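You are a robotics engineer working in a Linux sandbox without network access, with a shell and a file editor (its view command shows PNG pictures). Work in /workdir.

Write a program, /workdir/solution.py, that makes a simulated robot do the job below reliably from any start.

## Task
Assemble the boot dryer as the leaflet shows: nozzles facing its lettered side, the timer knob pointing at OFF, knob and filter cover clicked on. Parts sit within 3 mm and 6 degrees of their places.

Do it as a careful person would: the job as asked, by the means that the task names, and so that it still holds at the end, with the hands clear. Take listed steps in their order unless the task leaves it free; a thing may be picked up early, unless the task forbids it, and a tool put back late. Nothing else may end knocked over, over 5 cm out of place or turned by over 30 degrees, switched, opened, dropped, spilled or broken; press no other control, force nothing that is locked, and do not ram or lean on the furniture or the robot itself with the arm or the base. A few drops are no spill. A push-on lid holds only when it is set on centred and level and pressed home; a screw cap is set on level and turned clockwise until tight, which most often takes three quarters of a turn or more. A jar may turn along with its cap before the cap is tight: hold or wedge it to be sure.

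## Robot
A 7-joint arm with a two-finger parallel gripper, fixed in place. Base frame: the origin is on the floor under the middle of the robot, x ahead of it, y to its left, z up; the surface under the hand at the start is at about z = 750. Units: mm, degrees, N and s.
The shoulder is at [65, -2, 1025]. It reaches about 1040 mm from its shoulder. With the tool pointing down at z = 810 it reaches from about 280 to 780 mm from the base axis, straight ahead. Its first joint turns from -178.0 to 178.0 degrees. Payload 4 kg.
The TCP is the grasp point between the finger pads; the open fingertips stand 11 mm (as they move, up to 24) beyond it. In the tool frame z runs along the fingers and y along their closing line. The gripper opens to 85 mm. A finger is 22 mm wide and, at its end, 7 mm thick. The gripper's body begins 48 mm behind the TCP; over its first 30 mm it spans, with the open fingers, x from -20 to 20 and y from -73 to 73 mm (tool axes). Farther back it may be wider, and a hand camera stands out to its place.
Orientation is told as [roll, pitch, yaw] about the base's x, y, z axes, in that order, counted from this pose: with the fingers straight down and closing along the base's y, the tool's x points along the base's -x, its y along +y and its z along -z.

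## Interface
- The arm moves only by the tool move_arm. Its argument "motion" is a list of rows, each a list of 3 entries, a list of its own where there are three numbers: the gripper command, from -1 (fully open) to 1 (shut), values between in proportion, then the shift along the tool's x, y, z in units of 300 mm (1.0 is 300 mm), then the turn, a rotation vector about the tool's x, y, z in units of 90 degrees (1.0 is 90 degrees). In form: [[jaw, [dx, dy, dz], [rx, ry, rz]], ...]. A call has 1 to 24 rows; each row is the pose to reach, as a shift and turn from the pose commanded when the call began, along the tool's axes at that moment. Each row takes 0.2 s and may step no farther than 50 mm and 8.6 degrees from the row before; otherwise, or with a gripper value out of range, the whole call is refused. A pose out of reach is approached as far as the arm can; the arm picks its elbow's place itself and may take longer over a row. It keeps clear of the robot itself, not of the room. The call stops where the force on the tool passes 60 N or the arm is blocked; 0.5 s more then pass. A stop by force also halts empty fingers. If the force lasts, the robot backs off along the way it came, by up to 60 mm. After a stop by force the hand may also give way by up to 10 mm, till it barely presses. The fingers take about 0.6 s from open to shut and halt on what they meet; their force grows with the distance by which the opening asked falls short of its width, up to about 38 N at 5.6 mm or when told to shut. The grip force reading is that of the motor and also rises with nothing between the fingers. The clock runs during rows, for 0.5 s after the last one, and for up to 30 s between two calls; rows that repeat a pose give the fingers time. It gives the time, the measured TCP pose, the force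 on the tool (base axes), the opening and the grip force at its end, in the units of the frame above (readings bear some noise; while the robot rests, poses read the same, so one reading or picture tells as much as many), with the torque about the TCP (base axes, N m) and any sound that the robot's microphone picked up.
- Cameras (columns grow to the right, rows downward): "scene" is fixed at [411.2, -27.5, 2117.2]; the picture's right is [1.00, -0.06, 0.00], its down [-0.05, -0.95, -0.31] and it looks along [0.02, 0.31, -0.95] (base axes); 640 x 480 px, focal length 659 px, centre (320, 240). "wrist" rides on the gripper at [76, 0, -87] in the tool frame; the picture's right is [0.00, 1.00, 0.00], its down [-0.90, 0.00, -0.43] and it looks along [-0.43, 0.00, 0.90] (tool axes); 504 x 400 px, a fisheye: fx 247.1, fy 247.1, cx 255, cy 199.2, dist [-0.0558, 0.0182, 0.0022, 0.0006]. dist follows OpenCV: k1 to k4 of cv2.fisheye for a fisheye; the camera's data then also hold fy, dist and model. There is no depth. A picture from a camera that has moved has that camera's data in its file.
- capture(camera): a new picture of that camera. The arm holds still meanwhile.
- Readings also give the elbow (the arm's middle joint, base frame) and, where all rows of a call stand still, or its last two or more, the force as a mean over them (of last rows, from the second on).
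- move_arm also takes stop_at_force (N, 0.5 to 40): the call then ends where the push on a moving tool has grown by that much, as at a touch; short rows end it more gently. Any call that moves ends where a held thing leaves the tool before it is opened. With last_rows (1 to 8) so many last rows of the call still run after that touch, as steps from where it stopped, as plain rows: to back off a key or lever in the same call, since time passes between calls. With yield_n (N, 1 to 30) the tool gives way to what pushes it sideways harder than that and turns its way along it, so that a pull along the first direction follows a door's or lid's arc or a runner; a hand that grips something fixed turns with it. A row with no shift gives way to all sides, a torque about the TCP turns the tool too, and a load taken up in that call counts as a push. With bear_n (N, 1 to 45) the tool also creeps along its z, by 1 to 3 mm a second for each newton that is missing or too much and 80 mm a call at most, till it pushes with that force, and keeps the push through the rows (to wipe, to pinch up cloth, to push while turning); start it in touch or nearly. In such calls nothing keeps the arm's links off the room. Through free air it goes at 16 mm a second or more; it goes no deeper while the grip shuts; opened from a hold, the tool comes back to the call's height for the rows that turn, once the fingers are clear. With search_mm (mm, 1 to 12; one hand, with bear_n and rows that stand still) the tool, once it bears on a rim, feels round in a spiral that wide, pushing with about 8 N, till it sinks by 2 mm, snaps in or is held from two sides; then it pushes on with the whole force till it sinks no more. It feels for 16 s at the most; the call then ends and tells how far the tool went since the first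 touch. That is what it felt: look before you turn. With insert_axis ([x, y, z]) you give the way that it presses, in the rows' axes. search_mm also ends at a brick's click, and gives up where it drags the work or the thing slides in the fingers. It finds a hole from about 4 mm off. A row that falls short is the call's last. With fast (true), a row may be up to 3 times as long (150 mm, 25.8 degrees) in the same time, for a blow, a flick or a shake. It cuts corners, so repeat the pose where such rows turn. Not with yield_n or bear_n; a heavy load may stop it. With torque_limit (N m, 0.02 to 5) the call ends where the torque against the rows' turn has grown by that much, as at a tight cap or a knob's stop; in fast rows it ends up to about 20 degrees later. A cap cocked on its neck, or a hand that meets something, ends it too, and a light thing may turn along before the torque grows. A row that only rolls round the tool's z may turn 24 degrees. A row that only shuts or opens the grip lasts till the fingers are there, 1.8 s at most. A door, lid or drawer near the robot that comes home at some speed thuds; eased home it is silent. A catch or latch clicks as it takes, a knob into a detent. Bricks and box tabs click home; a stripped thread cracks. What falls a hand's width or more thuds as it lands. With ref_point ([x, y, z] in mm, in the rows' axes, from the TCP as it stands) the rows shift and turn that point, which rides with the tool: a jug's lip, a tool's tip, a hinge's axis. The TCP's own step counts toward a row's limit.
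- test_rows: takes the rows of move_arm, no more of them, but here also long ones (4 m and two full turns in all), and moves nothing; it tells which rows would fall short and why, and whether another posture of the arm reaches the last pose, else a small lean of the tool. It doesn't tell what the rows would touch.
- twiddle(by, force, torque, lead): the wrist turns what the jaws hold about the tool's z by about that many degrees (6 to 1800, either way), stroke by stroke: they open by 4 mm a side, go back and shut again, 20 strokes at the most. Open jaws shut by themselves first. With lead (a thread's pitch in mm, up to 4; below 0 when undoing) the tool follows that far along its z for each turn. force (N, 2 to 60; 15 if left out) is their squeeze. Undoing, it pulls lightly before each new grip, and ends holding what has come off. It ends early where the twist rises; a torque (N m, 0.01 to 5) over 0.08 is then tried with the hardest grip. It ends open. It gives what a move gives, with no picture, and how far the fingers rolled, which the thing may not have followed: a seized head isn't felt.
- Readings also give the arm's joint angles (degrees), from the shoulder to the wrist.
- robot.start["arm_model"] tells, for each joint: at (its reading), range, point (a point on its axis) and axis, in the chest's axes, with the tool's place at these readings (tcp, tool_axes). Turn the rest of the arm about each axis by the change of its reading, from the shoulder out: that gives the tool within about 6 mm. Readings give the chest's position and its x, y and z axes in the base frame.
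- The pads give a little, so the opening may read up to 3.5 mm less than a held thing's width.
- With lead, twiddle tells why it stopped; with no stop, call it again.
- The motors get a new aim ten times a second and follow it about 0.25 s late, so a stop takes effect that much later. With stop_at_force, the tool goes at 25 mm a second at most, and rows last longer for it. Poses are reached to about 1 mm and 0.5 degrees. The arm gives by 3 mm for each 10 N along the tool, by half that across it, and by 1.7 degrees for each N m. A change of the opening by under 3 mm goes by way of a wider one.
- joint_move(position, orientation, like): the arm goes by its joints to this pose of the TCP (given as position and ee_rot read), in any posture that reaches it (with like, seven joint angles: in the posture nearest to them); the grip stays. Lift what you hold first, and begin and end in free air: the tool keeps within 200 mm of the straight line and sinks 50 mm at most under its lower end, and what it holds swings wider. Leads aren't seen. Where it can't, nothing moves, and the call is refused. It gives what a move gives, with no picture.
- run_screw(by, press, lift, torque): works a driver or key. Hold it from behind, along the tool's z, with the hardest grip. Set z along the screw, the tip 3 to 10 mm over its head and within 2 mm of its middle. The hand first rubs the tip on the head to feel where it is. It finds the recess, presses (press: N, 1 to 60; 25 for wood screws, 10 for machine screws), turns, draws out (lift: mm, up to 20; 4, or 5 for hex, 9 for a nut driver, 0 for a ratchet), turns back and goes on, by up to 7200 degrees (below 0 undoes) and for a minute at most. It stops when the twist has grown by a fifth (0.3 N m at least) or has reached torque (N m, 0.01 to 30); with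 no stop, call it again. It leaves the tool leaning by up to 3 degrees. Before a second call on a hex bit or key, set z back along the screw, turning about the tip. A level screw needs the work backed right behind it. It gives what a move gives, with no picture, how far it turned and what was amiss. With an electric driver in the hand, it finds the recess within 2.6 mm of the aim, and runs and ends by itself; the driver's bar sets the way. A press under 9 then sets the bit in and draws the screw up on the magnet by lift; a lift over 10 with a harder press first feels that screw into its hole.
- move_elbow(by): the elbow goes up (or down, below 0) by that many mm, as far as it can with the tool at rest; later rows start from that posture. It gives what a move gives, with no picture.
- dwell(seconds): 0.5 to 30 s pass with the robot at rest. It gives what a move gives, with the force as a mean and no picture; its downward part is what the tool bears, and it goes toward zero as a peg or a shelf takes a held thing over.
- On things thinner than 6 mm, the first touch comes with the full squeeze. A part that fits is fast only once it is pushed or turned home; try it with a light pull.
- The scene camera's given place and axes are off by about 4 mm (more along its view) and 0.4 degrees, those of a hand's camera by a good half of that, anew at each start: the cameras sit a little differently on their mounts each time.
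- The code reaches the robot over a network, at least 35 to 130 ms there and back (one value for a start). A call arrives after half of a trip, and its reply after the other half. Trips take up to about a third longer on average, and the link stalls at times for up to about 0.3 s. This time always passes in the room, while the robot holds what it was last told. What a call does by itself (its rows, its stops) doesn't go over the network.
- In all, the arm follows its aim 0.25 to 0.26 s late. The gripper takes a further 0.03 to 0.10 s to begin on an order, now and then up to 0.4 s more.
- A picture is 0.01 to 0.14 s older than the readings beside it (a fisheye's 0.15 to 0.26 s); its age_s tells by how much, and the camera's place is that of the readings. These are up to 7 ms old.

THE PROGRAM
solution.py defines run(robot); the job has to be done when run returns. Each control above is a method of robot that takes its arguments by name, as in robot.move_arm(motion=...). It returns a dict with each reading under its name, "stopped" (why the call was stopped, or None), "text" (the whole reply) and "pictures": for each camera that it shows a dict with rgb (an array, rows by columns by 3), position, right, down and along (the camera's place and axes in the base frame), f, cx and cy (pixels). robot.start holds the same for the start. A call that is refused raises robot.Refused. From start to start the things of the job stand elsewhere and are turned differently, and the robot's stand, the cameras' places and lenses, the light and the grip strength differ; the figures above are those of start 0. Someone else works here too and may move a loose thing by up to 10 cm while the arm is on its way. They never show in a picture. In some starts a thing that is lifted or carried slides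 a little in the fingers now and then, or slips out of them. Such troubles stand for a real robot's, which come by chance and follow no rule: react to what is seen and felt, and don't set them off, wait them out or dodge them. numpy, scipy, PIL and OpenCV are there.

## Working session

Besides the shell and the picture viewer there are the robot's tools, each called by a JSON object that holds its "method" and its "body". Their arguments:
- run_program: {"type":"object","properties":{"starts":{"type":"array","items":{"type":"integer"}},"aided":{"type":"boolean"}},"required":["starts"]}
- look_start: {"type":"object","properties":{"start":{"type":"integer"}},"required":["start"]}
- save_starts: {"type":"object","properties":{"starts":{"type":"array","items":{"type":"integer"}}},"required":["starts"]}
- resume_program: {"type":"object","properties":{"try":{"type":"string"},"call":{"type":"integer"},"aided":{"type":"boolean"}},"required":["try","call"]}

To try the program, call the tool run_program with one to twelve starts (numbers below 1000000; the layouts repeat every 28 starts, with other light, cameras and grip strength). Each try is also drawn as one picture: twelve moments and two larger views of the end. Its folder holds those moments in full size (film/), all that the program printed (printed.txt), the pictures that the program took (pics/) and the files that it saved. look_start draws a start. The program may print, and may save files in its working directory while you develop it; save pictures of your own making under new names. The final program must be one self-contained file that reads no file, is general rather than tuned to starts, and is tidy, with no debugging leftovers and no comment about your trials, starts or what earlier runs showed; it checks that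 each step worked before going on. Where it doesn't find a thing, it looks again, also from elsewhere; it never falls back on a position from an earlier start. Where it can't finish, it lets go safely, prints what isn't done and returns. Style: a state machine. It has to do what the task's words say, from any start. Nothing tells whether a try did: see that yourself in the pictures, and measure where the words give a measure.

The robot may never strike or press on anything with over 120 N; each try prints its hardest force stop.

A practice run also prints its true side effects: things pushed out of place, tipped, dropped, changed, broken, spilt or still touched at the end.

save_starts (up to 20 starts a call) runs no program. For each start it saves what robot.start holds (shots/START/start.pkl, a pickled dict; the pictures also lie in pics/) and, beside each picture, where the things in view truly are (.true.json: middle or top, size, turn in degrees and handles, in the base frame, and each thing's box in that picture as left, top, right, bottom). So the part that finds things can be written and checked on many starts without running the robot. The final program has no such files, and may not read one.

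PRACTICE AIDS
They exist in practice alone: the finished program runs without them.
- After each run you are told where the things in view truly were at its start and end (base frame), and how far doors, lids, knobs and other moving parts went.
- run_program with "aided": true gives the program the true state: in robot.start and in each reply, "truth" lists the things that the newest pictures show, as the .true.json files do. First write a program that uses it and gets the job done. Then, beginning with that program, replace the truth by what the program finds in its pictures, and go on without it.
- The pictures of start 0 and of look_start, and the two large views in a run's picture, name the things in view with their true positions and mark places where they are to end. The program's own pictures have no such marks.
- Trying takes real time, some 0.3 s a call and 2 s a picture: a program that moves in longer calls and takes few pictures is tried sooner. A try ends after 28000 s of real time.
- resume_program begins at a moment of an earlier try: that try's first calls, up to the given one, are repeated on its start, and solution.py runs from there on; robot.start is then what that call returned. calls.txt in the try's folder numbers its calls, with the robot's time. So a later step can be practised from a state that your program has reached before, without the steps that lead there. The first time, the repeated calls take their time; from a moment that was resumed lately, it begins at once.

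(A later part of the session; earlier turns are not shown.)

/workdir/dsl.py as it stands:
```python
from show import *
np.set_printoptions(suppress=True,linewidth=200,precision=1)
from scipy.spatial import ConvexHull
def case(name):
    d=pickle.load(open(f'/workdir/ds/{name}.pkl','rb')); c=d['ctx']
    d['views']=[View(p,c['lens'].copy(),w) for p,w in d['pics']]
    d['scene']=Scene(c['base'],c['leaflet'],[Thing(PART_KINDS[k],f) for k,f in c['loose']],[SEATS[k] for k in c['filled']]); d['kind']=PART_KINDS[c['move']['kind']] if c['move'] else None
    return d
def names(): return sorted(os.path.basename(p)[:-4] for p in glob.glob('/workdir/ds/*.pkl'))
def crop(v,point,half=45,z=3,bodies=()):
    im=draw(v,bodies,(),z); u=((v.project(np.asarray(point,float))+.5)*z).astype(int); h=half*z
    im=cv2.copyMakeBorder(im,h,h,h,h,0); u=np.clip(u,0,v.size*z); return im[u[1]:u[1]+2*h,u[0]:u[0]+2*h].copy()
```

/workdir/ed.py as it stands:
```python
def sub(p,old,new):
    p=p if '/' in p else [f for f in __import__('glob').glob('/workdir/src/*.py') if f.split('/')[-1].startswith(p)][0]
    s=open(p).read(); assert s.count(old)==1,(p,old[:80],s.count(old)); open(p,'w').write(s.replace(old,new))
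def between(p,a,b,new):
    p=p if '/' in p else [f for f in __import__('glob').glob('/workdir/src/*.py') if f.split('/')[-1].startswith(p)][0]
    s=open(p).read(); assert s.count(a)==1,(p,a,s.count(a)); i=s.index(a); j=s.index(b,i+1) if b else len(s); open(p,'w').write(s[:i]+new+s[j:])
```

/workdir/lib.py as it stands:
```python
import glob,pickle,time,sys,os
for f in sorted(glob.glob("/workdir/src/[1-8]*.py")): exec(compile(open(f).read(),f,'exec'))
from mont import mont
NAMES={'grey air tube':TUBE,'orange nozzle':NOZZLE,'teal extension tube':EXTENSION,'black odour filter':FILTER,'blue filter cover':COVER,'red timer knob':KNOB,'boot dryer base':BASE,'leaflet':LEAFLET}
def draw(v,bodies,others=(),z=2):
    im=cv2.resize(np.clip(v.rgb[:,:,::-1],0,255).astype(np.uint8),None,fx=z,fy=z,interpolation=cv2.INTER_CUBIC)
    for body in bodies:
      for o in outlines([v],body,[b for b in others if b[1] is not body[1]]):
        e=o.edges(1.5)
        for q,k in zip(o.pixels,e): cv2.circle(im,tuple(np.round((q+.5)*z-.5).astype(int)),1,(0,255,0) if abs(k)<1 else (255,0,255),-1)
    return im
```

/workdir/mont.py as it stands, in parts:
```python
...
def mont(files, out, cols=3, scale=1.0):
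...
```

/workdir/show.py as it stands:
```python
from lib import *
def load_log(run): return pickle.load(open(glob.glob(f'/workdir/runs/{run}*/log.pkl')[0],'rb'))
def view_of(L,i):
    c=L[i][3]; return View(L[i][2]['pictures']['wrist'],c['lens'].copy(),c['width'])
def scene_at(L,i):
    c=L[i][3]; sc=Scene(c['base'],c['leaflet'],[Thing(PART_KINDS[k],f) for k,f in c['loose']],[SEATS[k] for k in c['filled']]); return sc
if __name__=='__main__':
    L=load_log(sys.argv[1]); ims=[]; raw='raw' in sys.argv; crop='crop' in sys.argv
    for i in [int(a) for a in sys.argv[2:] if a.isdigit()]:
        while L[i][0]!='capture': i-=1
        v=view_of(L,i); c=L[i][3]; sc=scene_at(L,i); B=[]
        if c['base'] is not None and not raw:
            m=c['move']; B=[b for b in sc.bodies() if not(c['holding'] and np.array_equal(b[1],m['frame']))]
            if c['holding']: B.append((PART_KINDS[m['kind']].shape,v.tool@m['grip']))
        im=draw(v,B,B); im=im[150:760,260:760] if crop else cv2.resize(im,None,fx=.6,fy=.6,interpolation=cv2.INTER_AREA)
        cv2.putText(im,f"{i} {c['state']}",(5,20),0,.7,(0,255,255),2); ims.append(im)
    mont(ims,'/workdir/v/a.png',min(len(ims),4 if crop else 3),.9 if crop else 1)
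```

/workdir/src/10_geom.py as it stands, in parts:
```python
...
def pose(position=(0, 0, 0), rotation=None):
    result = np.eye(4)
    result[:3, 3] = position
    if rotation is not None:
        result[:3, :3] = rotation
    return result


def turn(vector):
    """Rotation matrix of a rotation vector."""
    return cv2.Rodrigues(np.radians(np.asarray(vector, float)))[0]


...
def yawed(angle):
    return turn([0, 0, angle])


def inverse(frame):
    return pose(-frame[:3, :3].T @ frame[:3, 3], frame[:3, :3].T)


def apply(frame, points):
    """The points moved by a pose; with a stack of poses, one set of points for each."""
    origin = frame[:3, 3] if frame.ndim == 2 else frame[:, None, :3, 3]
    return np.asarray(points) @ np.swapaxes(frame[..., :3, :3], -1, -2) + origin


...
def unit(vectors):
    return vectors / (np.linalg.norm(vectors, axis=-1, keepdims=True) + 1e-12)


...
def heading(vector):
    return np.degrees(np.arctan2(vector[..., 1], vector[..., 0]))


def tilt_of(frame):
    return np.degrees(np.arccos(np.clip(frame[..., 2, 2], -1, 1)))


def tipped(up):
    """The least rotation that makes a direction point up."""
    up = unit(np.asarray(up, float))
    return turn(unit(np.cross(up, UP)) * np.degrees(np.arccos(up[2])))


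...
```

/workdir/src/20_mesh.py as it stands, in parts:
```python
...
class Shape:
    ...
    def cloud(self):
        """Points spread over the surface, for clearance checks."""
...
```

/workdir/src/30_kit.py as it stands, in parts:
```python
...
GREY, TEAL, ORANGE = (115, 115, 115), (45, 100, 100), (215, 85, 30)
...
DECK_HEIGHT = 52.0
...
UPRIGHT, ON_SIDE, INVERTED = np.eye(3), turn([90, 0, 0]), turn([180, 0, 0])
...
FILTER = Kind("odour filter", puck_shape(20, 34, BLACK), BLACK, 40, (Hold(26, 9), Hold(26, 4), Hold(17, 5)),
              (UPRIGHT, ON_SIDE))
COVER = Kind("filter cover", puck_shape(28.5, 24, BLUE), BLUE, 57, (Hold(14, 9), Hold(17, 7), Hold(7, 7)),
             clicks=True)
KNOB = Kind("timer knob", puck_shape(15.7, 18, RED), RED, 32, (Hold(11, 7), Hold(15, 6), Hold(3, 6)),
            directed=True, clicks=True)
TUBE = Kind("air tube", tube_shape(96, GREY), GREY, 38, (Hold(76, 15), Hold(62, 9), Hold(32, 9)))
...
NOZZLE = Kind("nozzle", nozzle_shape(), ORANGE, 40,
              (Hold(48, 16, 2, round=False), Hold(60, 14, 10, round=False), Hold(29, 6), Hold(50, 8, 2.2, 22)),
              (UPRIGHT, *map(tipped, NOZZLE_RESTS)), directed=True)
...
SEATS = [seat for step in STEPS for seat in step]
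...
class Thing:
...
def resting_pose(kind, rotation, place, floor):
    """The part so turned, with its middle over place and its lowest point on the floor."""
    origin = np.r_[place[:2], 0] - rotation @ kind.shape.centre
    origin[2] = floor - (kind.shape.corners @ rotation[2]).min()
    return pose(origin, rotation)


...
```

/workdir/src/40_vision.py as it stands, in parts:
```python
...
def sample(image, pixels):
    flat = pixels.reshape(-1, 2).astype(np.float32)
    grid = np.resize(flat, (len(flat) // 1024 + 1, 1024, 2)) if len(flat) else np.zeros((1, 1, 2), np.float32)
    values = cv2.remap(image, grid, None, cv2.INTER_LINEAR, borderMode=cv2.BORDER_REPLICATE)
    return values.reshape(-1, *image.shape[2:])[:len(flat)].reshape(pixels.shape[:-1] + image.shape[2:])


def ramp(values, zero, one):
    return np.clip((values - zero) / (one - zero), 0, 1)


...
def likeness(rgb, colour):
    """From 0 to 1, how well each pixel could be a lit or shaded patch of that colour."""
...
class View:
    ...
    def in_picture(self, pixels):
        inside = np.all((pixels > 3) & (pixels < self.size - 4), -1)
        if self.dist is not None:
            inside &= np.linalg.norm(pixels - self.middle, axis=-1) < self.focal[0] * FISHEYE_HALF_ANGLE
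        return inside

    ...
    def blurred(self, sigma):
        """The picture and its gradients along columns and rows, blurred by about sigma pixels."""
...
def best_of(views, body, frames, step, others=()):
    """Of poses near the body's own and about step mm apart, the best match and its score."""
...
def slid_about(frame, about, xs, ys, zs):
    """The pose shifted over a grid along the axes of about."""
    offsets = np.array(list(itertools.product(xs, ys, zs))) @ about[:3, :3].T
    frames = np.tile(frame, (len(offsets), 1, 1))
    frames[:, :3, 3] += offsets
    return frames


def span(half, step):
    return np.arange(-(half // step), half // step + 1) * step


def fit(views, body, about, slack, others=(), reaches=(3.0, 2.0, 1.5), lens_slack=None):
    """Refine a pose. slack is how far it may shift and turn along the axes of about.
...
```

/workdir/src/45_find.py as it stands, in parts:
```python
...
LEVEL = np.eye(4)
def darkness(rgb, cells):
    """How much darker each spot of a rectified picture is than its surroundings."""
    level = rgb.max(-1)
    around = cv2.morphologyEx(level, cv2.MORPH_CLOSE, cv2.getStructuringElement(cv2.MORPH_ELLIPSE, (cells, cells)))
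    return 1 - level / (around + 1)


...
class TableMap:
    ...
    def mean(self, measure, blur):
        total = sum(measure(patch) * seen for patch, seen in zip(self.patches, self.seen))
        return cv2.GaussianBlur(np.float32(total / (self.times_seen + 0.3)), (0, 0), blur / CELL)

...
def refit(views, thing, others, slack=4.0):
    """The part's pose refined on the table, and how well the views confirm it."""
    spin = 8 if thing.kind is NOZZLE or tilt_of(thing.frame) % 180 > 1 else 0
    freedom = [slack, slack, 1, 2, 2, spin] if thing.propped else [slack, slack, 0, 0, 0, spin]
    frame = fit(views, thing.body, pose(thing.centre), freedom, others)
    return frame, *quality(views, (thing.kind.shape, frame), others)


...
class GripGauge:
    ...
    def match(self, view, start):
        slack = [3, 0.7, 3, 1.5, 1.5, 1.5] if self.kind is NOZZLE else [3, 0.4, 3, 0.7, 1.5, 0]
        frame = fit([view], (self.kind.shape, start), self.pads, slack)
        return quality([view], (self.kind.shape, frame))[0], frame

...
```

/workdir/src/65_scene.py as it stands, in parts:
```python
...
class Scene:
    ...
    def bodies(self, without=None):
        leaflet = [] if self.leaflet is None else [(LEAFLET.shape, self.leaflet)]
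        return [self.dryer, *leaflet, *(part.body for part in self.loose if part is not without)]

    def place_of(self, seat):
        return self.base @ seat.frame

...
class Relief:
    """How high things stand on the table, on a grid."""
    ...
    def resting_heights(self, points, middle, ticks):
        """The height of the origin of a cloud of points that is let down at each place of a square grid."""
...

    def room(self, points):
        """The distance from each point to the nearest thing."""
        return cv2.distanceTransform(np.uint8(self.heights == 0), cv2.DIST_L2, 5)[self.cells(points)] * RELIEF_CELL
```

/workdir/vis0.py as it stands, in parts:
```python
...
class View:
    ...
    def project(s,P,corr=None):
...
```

```bash
cd /workdir && cp -r src src_v2 && cat > src/47_fallen.py <<'EOF'
# ----------------------------------------------------------------------------
# Finding fallen parts, which may lie in any way on the table or on other things.
# ----------------------------------------------------------------------------

UNSURE = 0.35       # the evidence from a pixel that tells nothing


def cube(middle, half, cell):
    ticks = span(half, cell)
    return middle + np.stack(np.meshgrid(ticks, ticks, ticks, indexing="ij"), -1)


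def centred(kind, centre, rotation):
    return pose(centre - rotation @ kind.shape.centre, rotation)


@lru_cache(maxsize=None)
def attitudes(spins):
    """Rotations about 15 degrees apart, with so many turns about the part's own axis."""
    angles = [(azimuth, tilt, spin) for tilt in range(0, 181, 15)
              for azimuth in np.linspace(0, 360, max(round(24 * np.sin(np.radians(tilt))), 1), endpoint=False)
              for spin in np.linspace(0, 360, spins, endpoint=False)]
    return Rotation.from_euler("ZXZ", angles, degrees=True).as_matrix()


def colour_evidence(view, colour, others):
    """For each pixel, from 0 to 1, whether it shows that colour and no known thing accounts for it."""
    like = view.like(colour) * (1 if np.ptp(colour) else ramp(darkness(view.blurred(0.7)[0], 71), 0.3, 0.55))
    like = cv2.dilate(np.float32(like), np.ones((3, 3)))
    alike = [(loft, frame) for shape, frame in others for loft in shape.lofts
             if any(band and likeness(np.float32(band), colour) > 0.5 for _, band in loft)]
    covered = np.zeros(like.shape, np.uint8)
    for loft, frame in alike + [(loft, frame) for shape, frame in view.blockers for loft in shape.lofts]:
        pixels = view.project(apply(frame, np.vstack([points for points, _ in loft])))
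        cv2.fillConvexPoly(covered, cv2.convexHull(pixels.round().astype(np.int32)), 1)
    return np.where(cv2.dilate(covered, np.ones((5, 5))), np.minimum(like, UNSURE), like)


def poses_by_colour(views, kind, middle, half, floor, others):
    """For each of the likeliest places, the poses in which the part best fills a patch of its colour."""
    evidence = [colour_evidence(view, kind.colour, others) for view in views]

    def coloured(points):
        pixels = [view.project(points) for view in views]
        return np.mean([np.where(view.in_picture(at), sample(image, at), UNSURE)
                        for view, image, at in zip(views, evidence, pixels)], 0, dtype=np.float32)

    shape, cell = kind.shape, 3.0
    grid = np.meshgrid(middle[0] + span(half, 6), middle[1] + span(half, 6), floor + np.arange(6, 270, 6))
    space = np.stack(grid, -1)
    blobs = gaussian_filter(coloured(space), shape.radius / 20, mode="nearest")
    rotations = attitudes(24 if kind is NOZZLE else 1)
    points = (shape.cloud[::len(shape.cloud) // 50] - shape.centre) @ np.swapaxes(rotations, 1, 2)
    shifts = cube(0, 12, 2 * cell if kind is NOZZLE else cell).reshape(-1, 3)
    for _ in range(4):
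        place = space.reshape(-1, 3)[blobs.argmax()]
        if blobs.max() < 0.8 * UNSURE:
            return
        blobs[np.linalg.norm(space - place, axis=-1) < 1.3 * shape.radius] = 0
        nearby = cube(place, shape.radius + 18, cell)
        volume = coloured(nearby) * (nearby[..., 2] > floor - 4)
        strides = np.array(volume.strides) // volume.itemsize
        cells = np.int32((points / cell).round() @ strides) + volume.size // 2
        scores = np.array([volume.ravel()[cells + int(shift @ strides / cell)].mean(1) for shift in shifts])
        yield [centred(kind, place + shifts[scores[:, k].argmax()], rotations[k])
               for k in np.argsort(-scores.max(0))[:40]]


def tube_likeness(view, centres, axes):
    """Roughly, how well the picture shows the sides and rims of air tubes with these centres and axes."""
    side = unit(np.cross(axes, view.eye - centres))
    middle = view.project(centres)
    basis = np.stack([view.project(centres + way) - middle for way in (axes, side, np.cross(side, axes))], 1)
    sides = [(along, across, 0) for along in (-24, -2, 20, 42) for across in (-19, 19)]
    rims = [(along, radius * across, radius * towards) for along, radius in ((-48, 14), (-32, 19), (48, 19))
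            for across, towards in ((-0.5, 0.87), (0.5, 0.87))]
    pixels = middle[:, None] + np.float32(sides + rims) @ np.float32(basis)
    gx, gy = (sample(image.mean(-1), pixels) for image in view.blurred(1.4)[1:])
    nx, ny = unit(basis[:, 1]).T[..., None]
    across, along = (gx * nx + gy * ny) ** 2, (gx * ny - gy * nx) ** 2
    agreement = np.hstack([across[:, :len(sides)], along[:, len(sides):]]) / (across + along + 8)
    inside = sample(view.like(GREY), middle[:, None] + np.float32([[-20], [10], [35]]) * basis[:, None, 0])
    return np.where(view.in_picture(middle), agreement.mean(1) * inside.mean(1), UNSURE / 2)


def poses_at_rest(views, middle, half, relief):
    """For each of the likeliest places, poses of an air tube that rests on what is there. Its grey is the table's."""
    shape, ticks, found = TUBE.shape, span(half, 4), []
    places = np.dstack(np.meshgrid(middle[0] + ticks, middle[1] + ticks)).reshape(-1, 2)
    for azimuth in range(0, 360, 10):
        rotations = np.array([yawed(azimuth) @ turn([tilt, 0, 0]) for tilt in range(0, 181, 10)])
        heights = np.array([relief.resting_heights((shape.cloud - shape.centre) @ rotation.T, middle, ticks).ravel()
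                            for rotation in rotations])
        around = np.pad(heights, ((1, 1), (0, 0)), constant_values=-np.inf if azimuth else np.inf)
        tilts, where = np.nonzero((heights <= around[:-2]) & (heights <= around[2:]))
        centres = np.c_[places[where], heights[tilts, where]]
        scores = np.mean([tube_likeness(view, centres, rotations[tilts, :, 2]) for view in views], 0)
        found += [(scores[k], centres[k], rotations[tilts[k]]) for k in np.argsort(-scores)[:300]]
    found.sort(key=lambda match: -match[0])
    for _ in range(10):
        near = [np.linalg.norm(centre - found[0][1]) < 24 for _, centre, _ in found]
        poses = [centred(TUBE, *match[1:]) for match in itertools.islice(itertools.compress(found, near), 6)]
        yield poses + [Thing(TUBE, frame).reversed for frame in poses[:3]]
        found = [match for match, taken in zip(found, near) if not taken]


def laid_flat(part, levels):
    """The part in those of its resting poses on level surfaces that are close to its pose."""
    kind, rotation = part.kind, part.frame[:3, :3]
    if kind is not NOZZLE:
        rotation = rotation @ yawed(heading(rotation[2]) - 90)
    rest = max((*kind.rests, INVERTED), key=lambda rest: rest[2] @ rotation[2])
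    frames = (resting_pose(kind, tipped(rotation @ rest[2]) @ rotation, part.centre, level) for level in levels)
    before = apply(centred(kind, part.centre, rotation), kind.shape.corners)
    return [Thing(kind, frame) for frame in frames
            if np.linalg.norm(apply(frame, kind.shape.corners) - before, axis=1).max() < 10]


def rated(views, part, others):
    """The part with its pose refined, and a score. Plain resting poses are preferred."""
    frame, score, weight = refit(views, part, others)
    return score * weight / (weight + 0.2) - 0.04 * part.propped, Thing(part.kind, frame, part.propped)


def find_fallen(views, kind, middle, half, relief, others):
    """Parts of a kind in any pose around a place, as (score, thing)."""
    shape, found, ticks = kind.shape, [], span(4, 2)
    groups = (poses_at_rest(views, middle, half, relief) if kind is TUBE else
              poses_by_colour(views, kind, middle, half, relief.floor, others))
    for starts in groups:
        rough = [best_of(views, (shape, start), slid_about(start, LEVEL, ticks, ticks, ticks), 3) for start in starts]
        for frame, _ in sorted(rough, key=lambda match: -match[1])[:3]:
            pivot = pose(apply(frame, shape.centre))
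            free = Thing(kind, fit(views, (shape, frame), pivot, [4, 4, 4, 8, 8, 8], others, (4, 3, 2, 1.5)), True)
            parts = [free, *laid_flat(free, (relief.floor, relief.floor + DECK_HEIGHT))]
            found += [rated(views, part, others) for part in parts if relief.supports(part)]
    return found


EOF
python - <<'EOF'
from ed import *
sub('65','''    def room(self, points):''','''    def supports(self, part):
        """Whether the part rests on what is there, neither floating nor buried."""
        points = apply(part.frame, part.kind.shape.cloud)
        gaps = points[:, 2] - self.floor - self.heights[self.cells(points)]
        return gaps.min() < 8 and np.mean(gaps < -4) < 0.5

    def room(self, points):''')
EOF
cat > t22.py <<'EOF'
# python t22.py colours [cases] : find_fallen on the saved search views; saves the best true match for the planner test
from dsl import *
for n in names():
    if len(sys.argv)>2 and not any(n.endswith('_'+a) for a in sys.argv[2:]): continue
    d=case(n); sc=d['scene']; k=d['kind']; b=inverse(sc.base)
    T=[t for t in d['lost'] if NAMES[t['name']] is k and t['centre'][2]>700]
    if not T or T[0]['name'].split()[0] not in sys.argv[1]: continue
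    V=d['views'][:4]; mid=np.r_[apply(pose(d['at']),(0,0,0))[:2],sc.floor]; rel=Relief(sc,np.vstack([apply(f,s.cloud) for s,f in sc.bodies()]))
    t0=time.time(); F=find_fallen(V,k,mid,260,rel,sc.bodies())+[rated(V,Thing(k,sc.place_of(s),True),sc.bodies()) for s in SEATS if s.kind is k and s not in sc.filled and k is TUBE]; F.sort(key=lambda f:-f[0]); dt=time.time()-t0
    cen=lambda p:apply(p.frame,(0,-9.5,41.5)) if k is NOZZLE else p.centre
    near=lambda p:min(T,key=lambda t:np.linalg.norm(cen(p)-t['centre']))
    def ok(p):
        t=near(p); e=abs(tilt_of(p.frame)-t['tilt']); e=min(e,abs(180-tilt_of(p.frame)-t['tilt'])) if k in(FILTER,COVER,KNOB) else e
        return np.linalg.norm(cen(p)-t['centre'])<5 and e<8
    G=[f for f in F if ok(f[1])]; B=[f for f in F if np.linalg.norm(cen(f[1])-near(f[1])['centre'])>20]; W=[f for f in F if not ok(f[1]) and np.linalg.norm(cen(f[1])-near(f[1])['centre'])<=20]
    t=near(G[0][1]) if G else T[0]
    if G: pickle.dump((G[0][1].frame,G[0][1].propped),open(f'o1/{n}.pose','wb'))
    print(n[4:],t['name'][:4],apply(b,t['centre']).round().astype(int),t['tilt'],'| ok %.2f e%.1f/%.0f %s'%(G[0][0],np.linalg.norm(cen(G[0][1])-t['centre']),tilt_of(G[0][1].frame),'P'*G[0][1].propped) if G else '| MISS','| near %.2f/%.0f'%(W[0][0],tilt_of(W[0][1].frame)) if W else '','| false %.2f'%B[0][0] if B else '',apply(b,B[0][1].centre).round().astype(int) if B and B[0][0]>.3 else '','%.0fs'%dt,flush=True)
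EOF
ls o1 | head -3; export OMP_NUM_THREADS=1; (timeout 550 python t22.py grey > o2/grey.txt 2>&1 &) ; timeout 550 python t22.py black,blue,red,teal,orange; sleep 120; cat o2/grey.txt
```

```text
o1bash: o2/grey.txt: Not a directory
Traceback (most recent call last):
  File "/workdir/t22.py", line 17, in <module>
    if G: pickle.dump((G[0][1].frame,G[0][1].propped),open(f'o1/{n}.pose','wb'))
                                                      ~~~~^^^^^^^^^^^^^^^^^^^^^
NotADirectoryError: [Errno 20] Not a directory: 'o1/020_11_051.pose'
cat: o2/grey.txt: Not a directory
```

```bash
cd /workdir && mkdir -p tmp && sed -i "s#o1/#tmp/#" t22.py; export OMP_NUM_THREADS=1; timeout 560 python t22.py grey > tmp/grey.txt 2>&1 & timeout 560 python t22.py black,blue,red,teal,orange; wait; cat tmp/grey.txt
```

```text
11_051 blac [-23 -28  70] 0 | ok 0.90 e0.9/180     4s
11_090 blac [-23 -28  70] 0 | ok 0.89 e1.0/180  | near 0.36/176 | false 0.28  4s
11_125 red  [-113 -142   10] 0 | ok 0.89 e1.0/180  | near 0.66/122   3s
12_047 blac [ 3 38 83] 41 | MISS  | false 0.25  3s
12_307 teal [-50  -7  84] 0 | ok 0.50 e1.1/0 P | near 0.14/8 | false 0.12  4s
13_046 blac [-150 -146   17] 0 | ok 0.94 e1.4/0   | false 0.41 [-444 -120    8] 4s
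13_189 red  [  -2 -116    9] 0 | MISS    2s
13_215 red  [  1 -70  61] 0 | ok 0.90 e0.8/0  | near 0.57/120   3s
14_067 blue [10  2 80] 43 | ok 0.62 e1.7/44 P | near 0.29/37 | false 0.06  4s
14_107 red  [ -38 -147   15] 86 | ok 0.75 e1.2/90   | false 0.53 [ 53 162  24] 3s
14_518 teal [-183   65   19] 90 | ok 0.67 e1.6/90  | near 0.22/81 | false 0.13  4s
14_586 teal [-88  37  94] 19 | ok 0.61 e2.5/22 P | near 0.20/22 | false 0.13  5s
14_628 teal [-87  38  94] 19 | ok 0.59 e2.3/22 P | near 0.18/59 | false 0.21  5s
17_067 blue [ 24 -12  74] 24 | ok 0.70 e0.4/23 P | near 0.44/34 | false 0.25  4s
17_531 oran [241  39  19] 89 | ok 0.64 e2.8/90  | near 0.14/43 | false 0.19  5s
17_567 oran [288   7  19] 89 | ok 0.68 e2.1/90  | near 0.17/5 | false 0.17  5s
1_086 red  [-10 -64  68] 90 | ok 0.73 e1.3/90   | false 0.62 [  9 225  16] 3s
21_222 teal [-81  43 167] 0 | ok 0.69 e1.7/1 P  | false 0.19  5s
3_047 blac [-25 -65  72] 90 | ok 0.86 e1.7/90  | near 0.26/25 | false 0.11  4s
3_115 blue [  7 -38  80] 43 | ok 0.60 e1.8/137 P | near 0.19/140   3s
3_156 red  [-156 -102    9] 180 | ok 0.72 e2.8/1 P | near 0.60/62   2s
3_189 red  [-156 -102    9] 180 | MISS    2s
3_435 teal [-55 144  33] 0 | ok 0.77 e1.8/0  | near 0.40/177 | false 0.12  5s
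4_050 blac [-25  -2  71] 90 | ok 0.32 e1.6/90  | near 0.25/159   4s
4_090 red  [ -33 -108    8] 180 | ok 0.69 e3.2/5 P | near 0.63/169 | false 0.37 [ 75 210  55] 2s
4_259 teal [ 81  44 166] 0 | ok 0.69 e0.9/0 P | near 0.24/180 | false 0.08  5s
6_048 blac [-192  -19   17] 180 | ok 0.91 e1.0/0     3s
6_092 blue [ 2 44 83] 29 | ok 0.62 e1.0/30 P | near 0.25/56   4s
6_132 red  [-11 -63  67] 86 | ok 0.73 e2.0/94 P | near 0.30/129 | false 0.43 [ 56 210  26] 3s
6_163 red  [-11 -63  67] 86 | MISS  | false 0.79 [-538   53   14] 3s
6_181 red  [-11 -63  67] 86 | MISS  | false 0.80 [-539   52   16] 2s
6_199 red  [-11 -63  67] 86 | MISS  | false 0.73 [-540   53   14] 2s
6_234 red  [-11 -63  67] 86 | MISS  | false 0.66 [-192  -26   15] 3s
6_419 teal [150  93  19] 90 | ok 0.76 e0.8/90  | near 0.37/99 | false 0.26  4s
7_068 blue [ 1 34 81] 11 | MISS | near 0.34/36 | false 0.13  4s
9_046 blac [107 134  20] 90 | ok 0.89 e1.5/90   | false 0.32 [423  -9  15] 3s
9_106 blue [ 7 36 82] 28 | ok 0.64 e1.2/28 P | near 0.16/129   3s
11_283 grey [36 45 92] 95 | ok 0.61 e1.1/96 P | near 0.46/85 | false 0.30  14s
12_104 grey [ -87 -171   18] 90 | ok 0.65 e2.0/90  | near 0.50/90 | false 0.26  14s
12_166 grey [ 88 130  18] 90 | MISS | near 0.38/90 | false 0.31 [ 44 132  19] 14s
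12_204 grey [-141   45   18] 90 | ok 0.62 e1.4/90  | near 0.32/89 | false 0.25  14s
13_267 grey [-208   52   19] 90 | ok 0.39 e3.8/90  | near 0.25/90 | false 0.24  14s
13_319 grey [52  2 82] 104 | ok 0.64 e1.3/105 P | near 0.25/102 | false 0.21  14s
13_356 grey [52  2 82] 104 | ok 0.58 e1.2/105 P | near 0.36/80 | false 0.24  14s
14_355 grey [ -32 -138   19] 90 | ok 0.72 e0.8/90  | near 0.55/90 | false 0.29  14s
14_400 grey [161  58  18] 90 | ok 0.59 e1.1/90  | near 0.31/91 | false 0.23  14s
14_438 grey [ 34 119  19] 90 | ok 0.57 e1.0/90  | near 0.41/90 | false 0.26  14s
14_480 grey [161  57  18] 90 | ok 0.50 e1.1/90  | near 0.36/90 | false 0.22  13s
17_284 grey [-153   15   18] 90 | ok 0.40 e2.9/90  | near 0.31/90 | false 0.25  12s
17_341 grey [-153   15   18] 90 | MISS  | false 0.30  12s
17_384 grey [-155   18   18] 90 | ok 0.36 e3.1/87 P | near 0.26/90 | false 0.19  13s
1_109 grey [ 81  42 102] 0 | ok 0.63 e0.6/0 P | near 0.33/180 | false 0.24  12s
1_147 grey [ 81  42 102] 0 | ok 0.67 e0.7/0 P | near 0.36/180 | false 0.26  13s
21_120 grey [ -40 -152   19] 90 | ok 0.63 e2.0/90  | near 0.18/90 | false 0.25  13s
21_182 grey [ -40 -152   19] 90 | ok 0.58 e1.9/90  | near 0.36/93 | false 0.26  12s
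3_292 grey [ 63 202  19] 90 | ok 0.39 e1.7/90  | near 0.34/90 | false 0.27  13s
3_329 grey [-49  70 100] 0 | ok 0.66 e1.4/0  | near 0.39/180 | false 0.27  13s
3_383 grey [ 50 114  43] 125 | ok 0.31 e4.8/119 P | near 0.38/86 | false 0.26  13s
4_201 grey [ 81 -43 101] 0 | ok 0.72 e1.0/0 P | near 0.34/0 | false 0.24  13s
6_257 grey [-38 127  19] 90 | MISS | near 0.31/90 | false 0.28  13s
6_293 grey [-38 127  19] 90 | ok 0.30 e0.2/90  | near 0.33/90 | false 0.28  13s
6_346 grey [214 187  19] 90 | ok 0.64 e0.5/90  | near 0.42/90 | false 0.23  12s
7_128 grey [ 16 132  47] 0 | ok 0.65 e2.1/0   | false 0.23  13s
7_151 grey [-81  44 101] 0 | ok 0.64 e1.1/0 P | near 0.34/10 | false 0.22  12s
9_163 grey [-80 -43 102] 0 | ok 0.67 e1.5/0 P | near 0.38/180 | false 0.19  13s
9_200 grey [  71 -123   48] 0 | ok 0.70 e1.6/0  | near 0.34/180 | false 0.19  13s
```

```bash
cd /workdir && cat > t24.py <<'EOF'
# python t24.py case:x,y,z ... : crops of the 4 views around a base-frame point with the best match near it
from dsl import *
ims=[]
for a in sys.argv[1:]:
    n,p=a.split(':'); d=case('020_'+n); sc=d['scene']; k=d['kind']; p=apply(sc.base,np.array([float(x) for x in p.split(',')]))
    V=d['views'][:4]; rel=Relief(sc,np.vstack([apply(f,s.cloud) for s,f in sc.bodies()]))
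    F=[f for f in find_fallen(V,k,p,60,rel,sc.bodies()) if np.linalg.norm(f[1].centre-p)<25]; F.sort(key=lambda f:-f[0])
    print(n,[(round(s,2),apply(inverse(sc.base),q.centre).round().tolist(),round(tilt_of(q.frame))) for s,q in F[:3]])
    for v in V:
        im=draw(v,[F[0][1].body] if F else [],sc.bodies(),3); u=((v.project(p)+.5)*3).astype(int); h=135
        im=cv2.copyMakeBorder(im,h,h,h,h,0); u=np.clip(u,0,v.size*3); ims.append(im[u[1]:u[1]+2*h,u[0]:u[0]+2*h].copy())
mont(ims,'/workdir/v/a.png',4,1)
EOF
OMP_NUM_THREADS=1 python t24.py 14_107:53,162,24 6_234:-192,-26,15 12_166:88,130,18 6_257:-38,127,19
```

```text
14_107 [(np.float64(0.53), [52.0, 161.0, 25.0], 75), (np.float64(0.49), [53.0, 163.0, 20.0], 84), (np.float64(0.44), [53.0, 162.0, 23.0], 80)]
6_234 [(np.float64(0.66), [-192.0, -26.0, 15.0], 14), (np.float64(0.65), [-193.0, -26.0, 15.0], 13), (np.float64(0.65), [-192.0, -26.0, 16.0], 37)]
12_166 [(np.float64(0.38), [95.0, 146.0, 19.0], 90), (np.float64(0.34), [84.0, 149.0, 14.0], 92), (np.float64(0.34), [93.0, 130.0, 21.0], 94)]
6_257 [(np.float64(0.48), [-35.0, 144.0, 19.0], 90), (np.float64(0.48), [-35.0, 144.0, 19.0], 90), (np.float64(0.45), [-36.0, 143.0, 20.0], 87)]
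```

View /workdir/v/a.png

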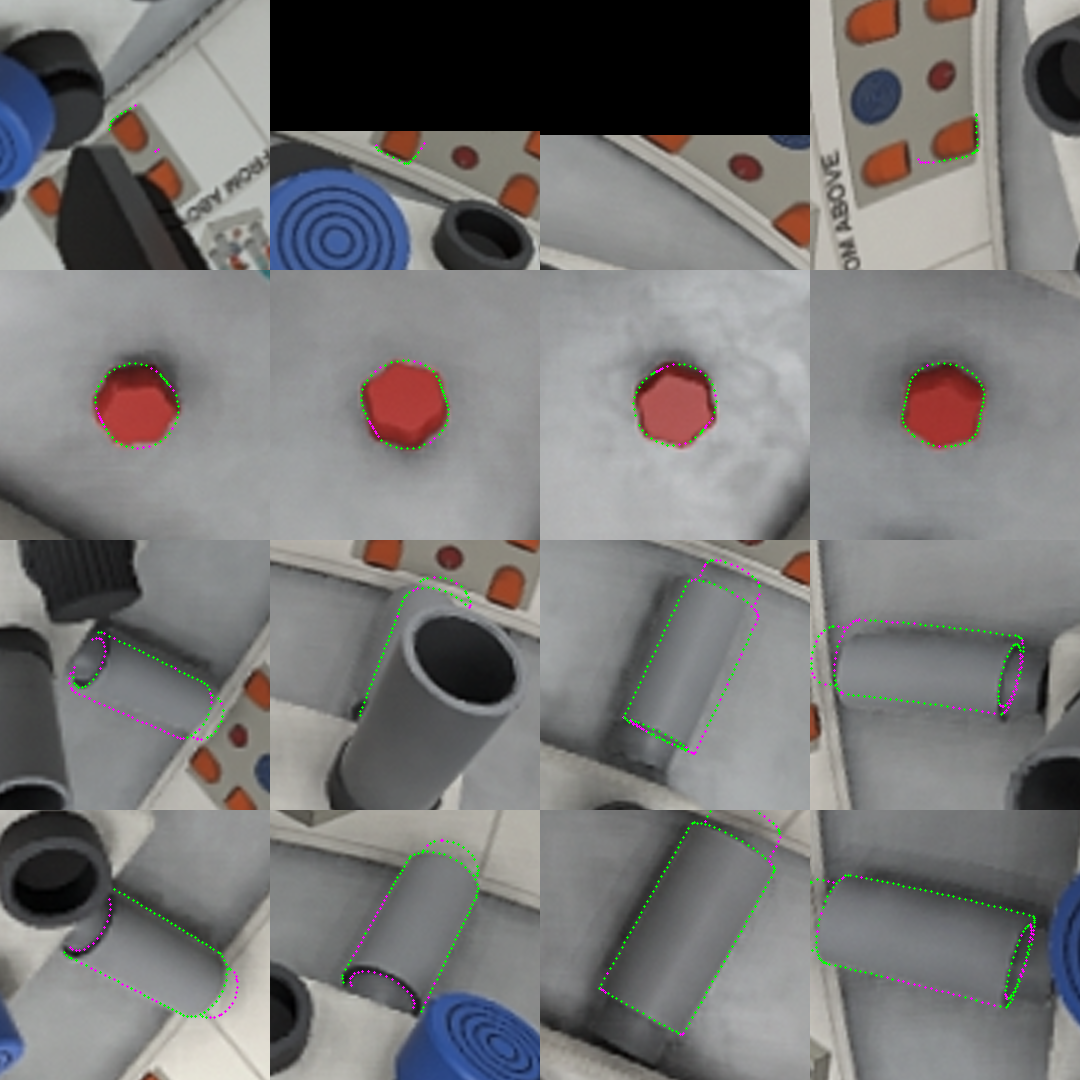

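```bash
cd /workdir && cat > t25.py <<'EOF'
from show import *
np.set_printoptions(suppress=True,linewidth=200,precision=1)
ims=[]
for run in ('020_start6','020_start9','020_start13'):
    L=load_log(run); n=0
    for i,e in enumerate(L):
        if e[0]=='capture' and e[3]['state'] in('grasp',) and e[3]['move'] and e[3]['move']['kind']==0 and n<4:
            t=[t for t in e[2]['truth'] if 'odour' in t['name']]
            if not t: continue
            t=t[0]; v=view_of(L,i); im=np.clip(v.rgb[:,:,::-1]*2.5,0,255).astype(np.uint8); u=v.project(np.array(t['centre'],float)).astype(int)
            im=cv2.resize(im[max(u[1]-65,0):u[1]+65,u[0]-65:u[0]+65],(270,270),interpolation=cv2.INTER_CUBIC); cv2.putText(im,f"{run[4:]} {i} t{t['tilt']}",(5,20),0,.6,(0,0,255),2); ims.append(im); n+=1
mont(ims,'/workdir/v/a.png',4,1)
EOF
OMP_NUM_THREADS=1 python t25.py
```

```text
(no output)
```

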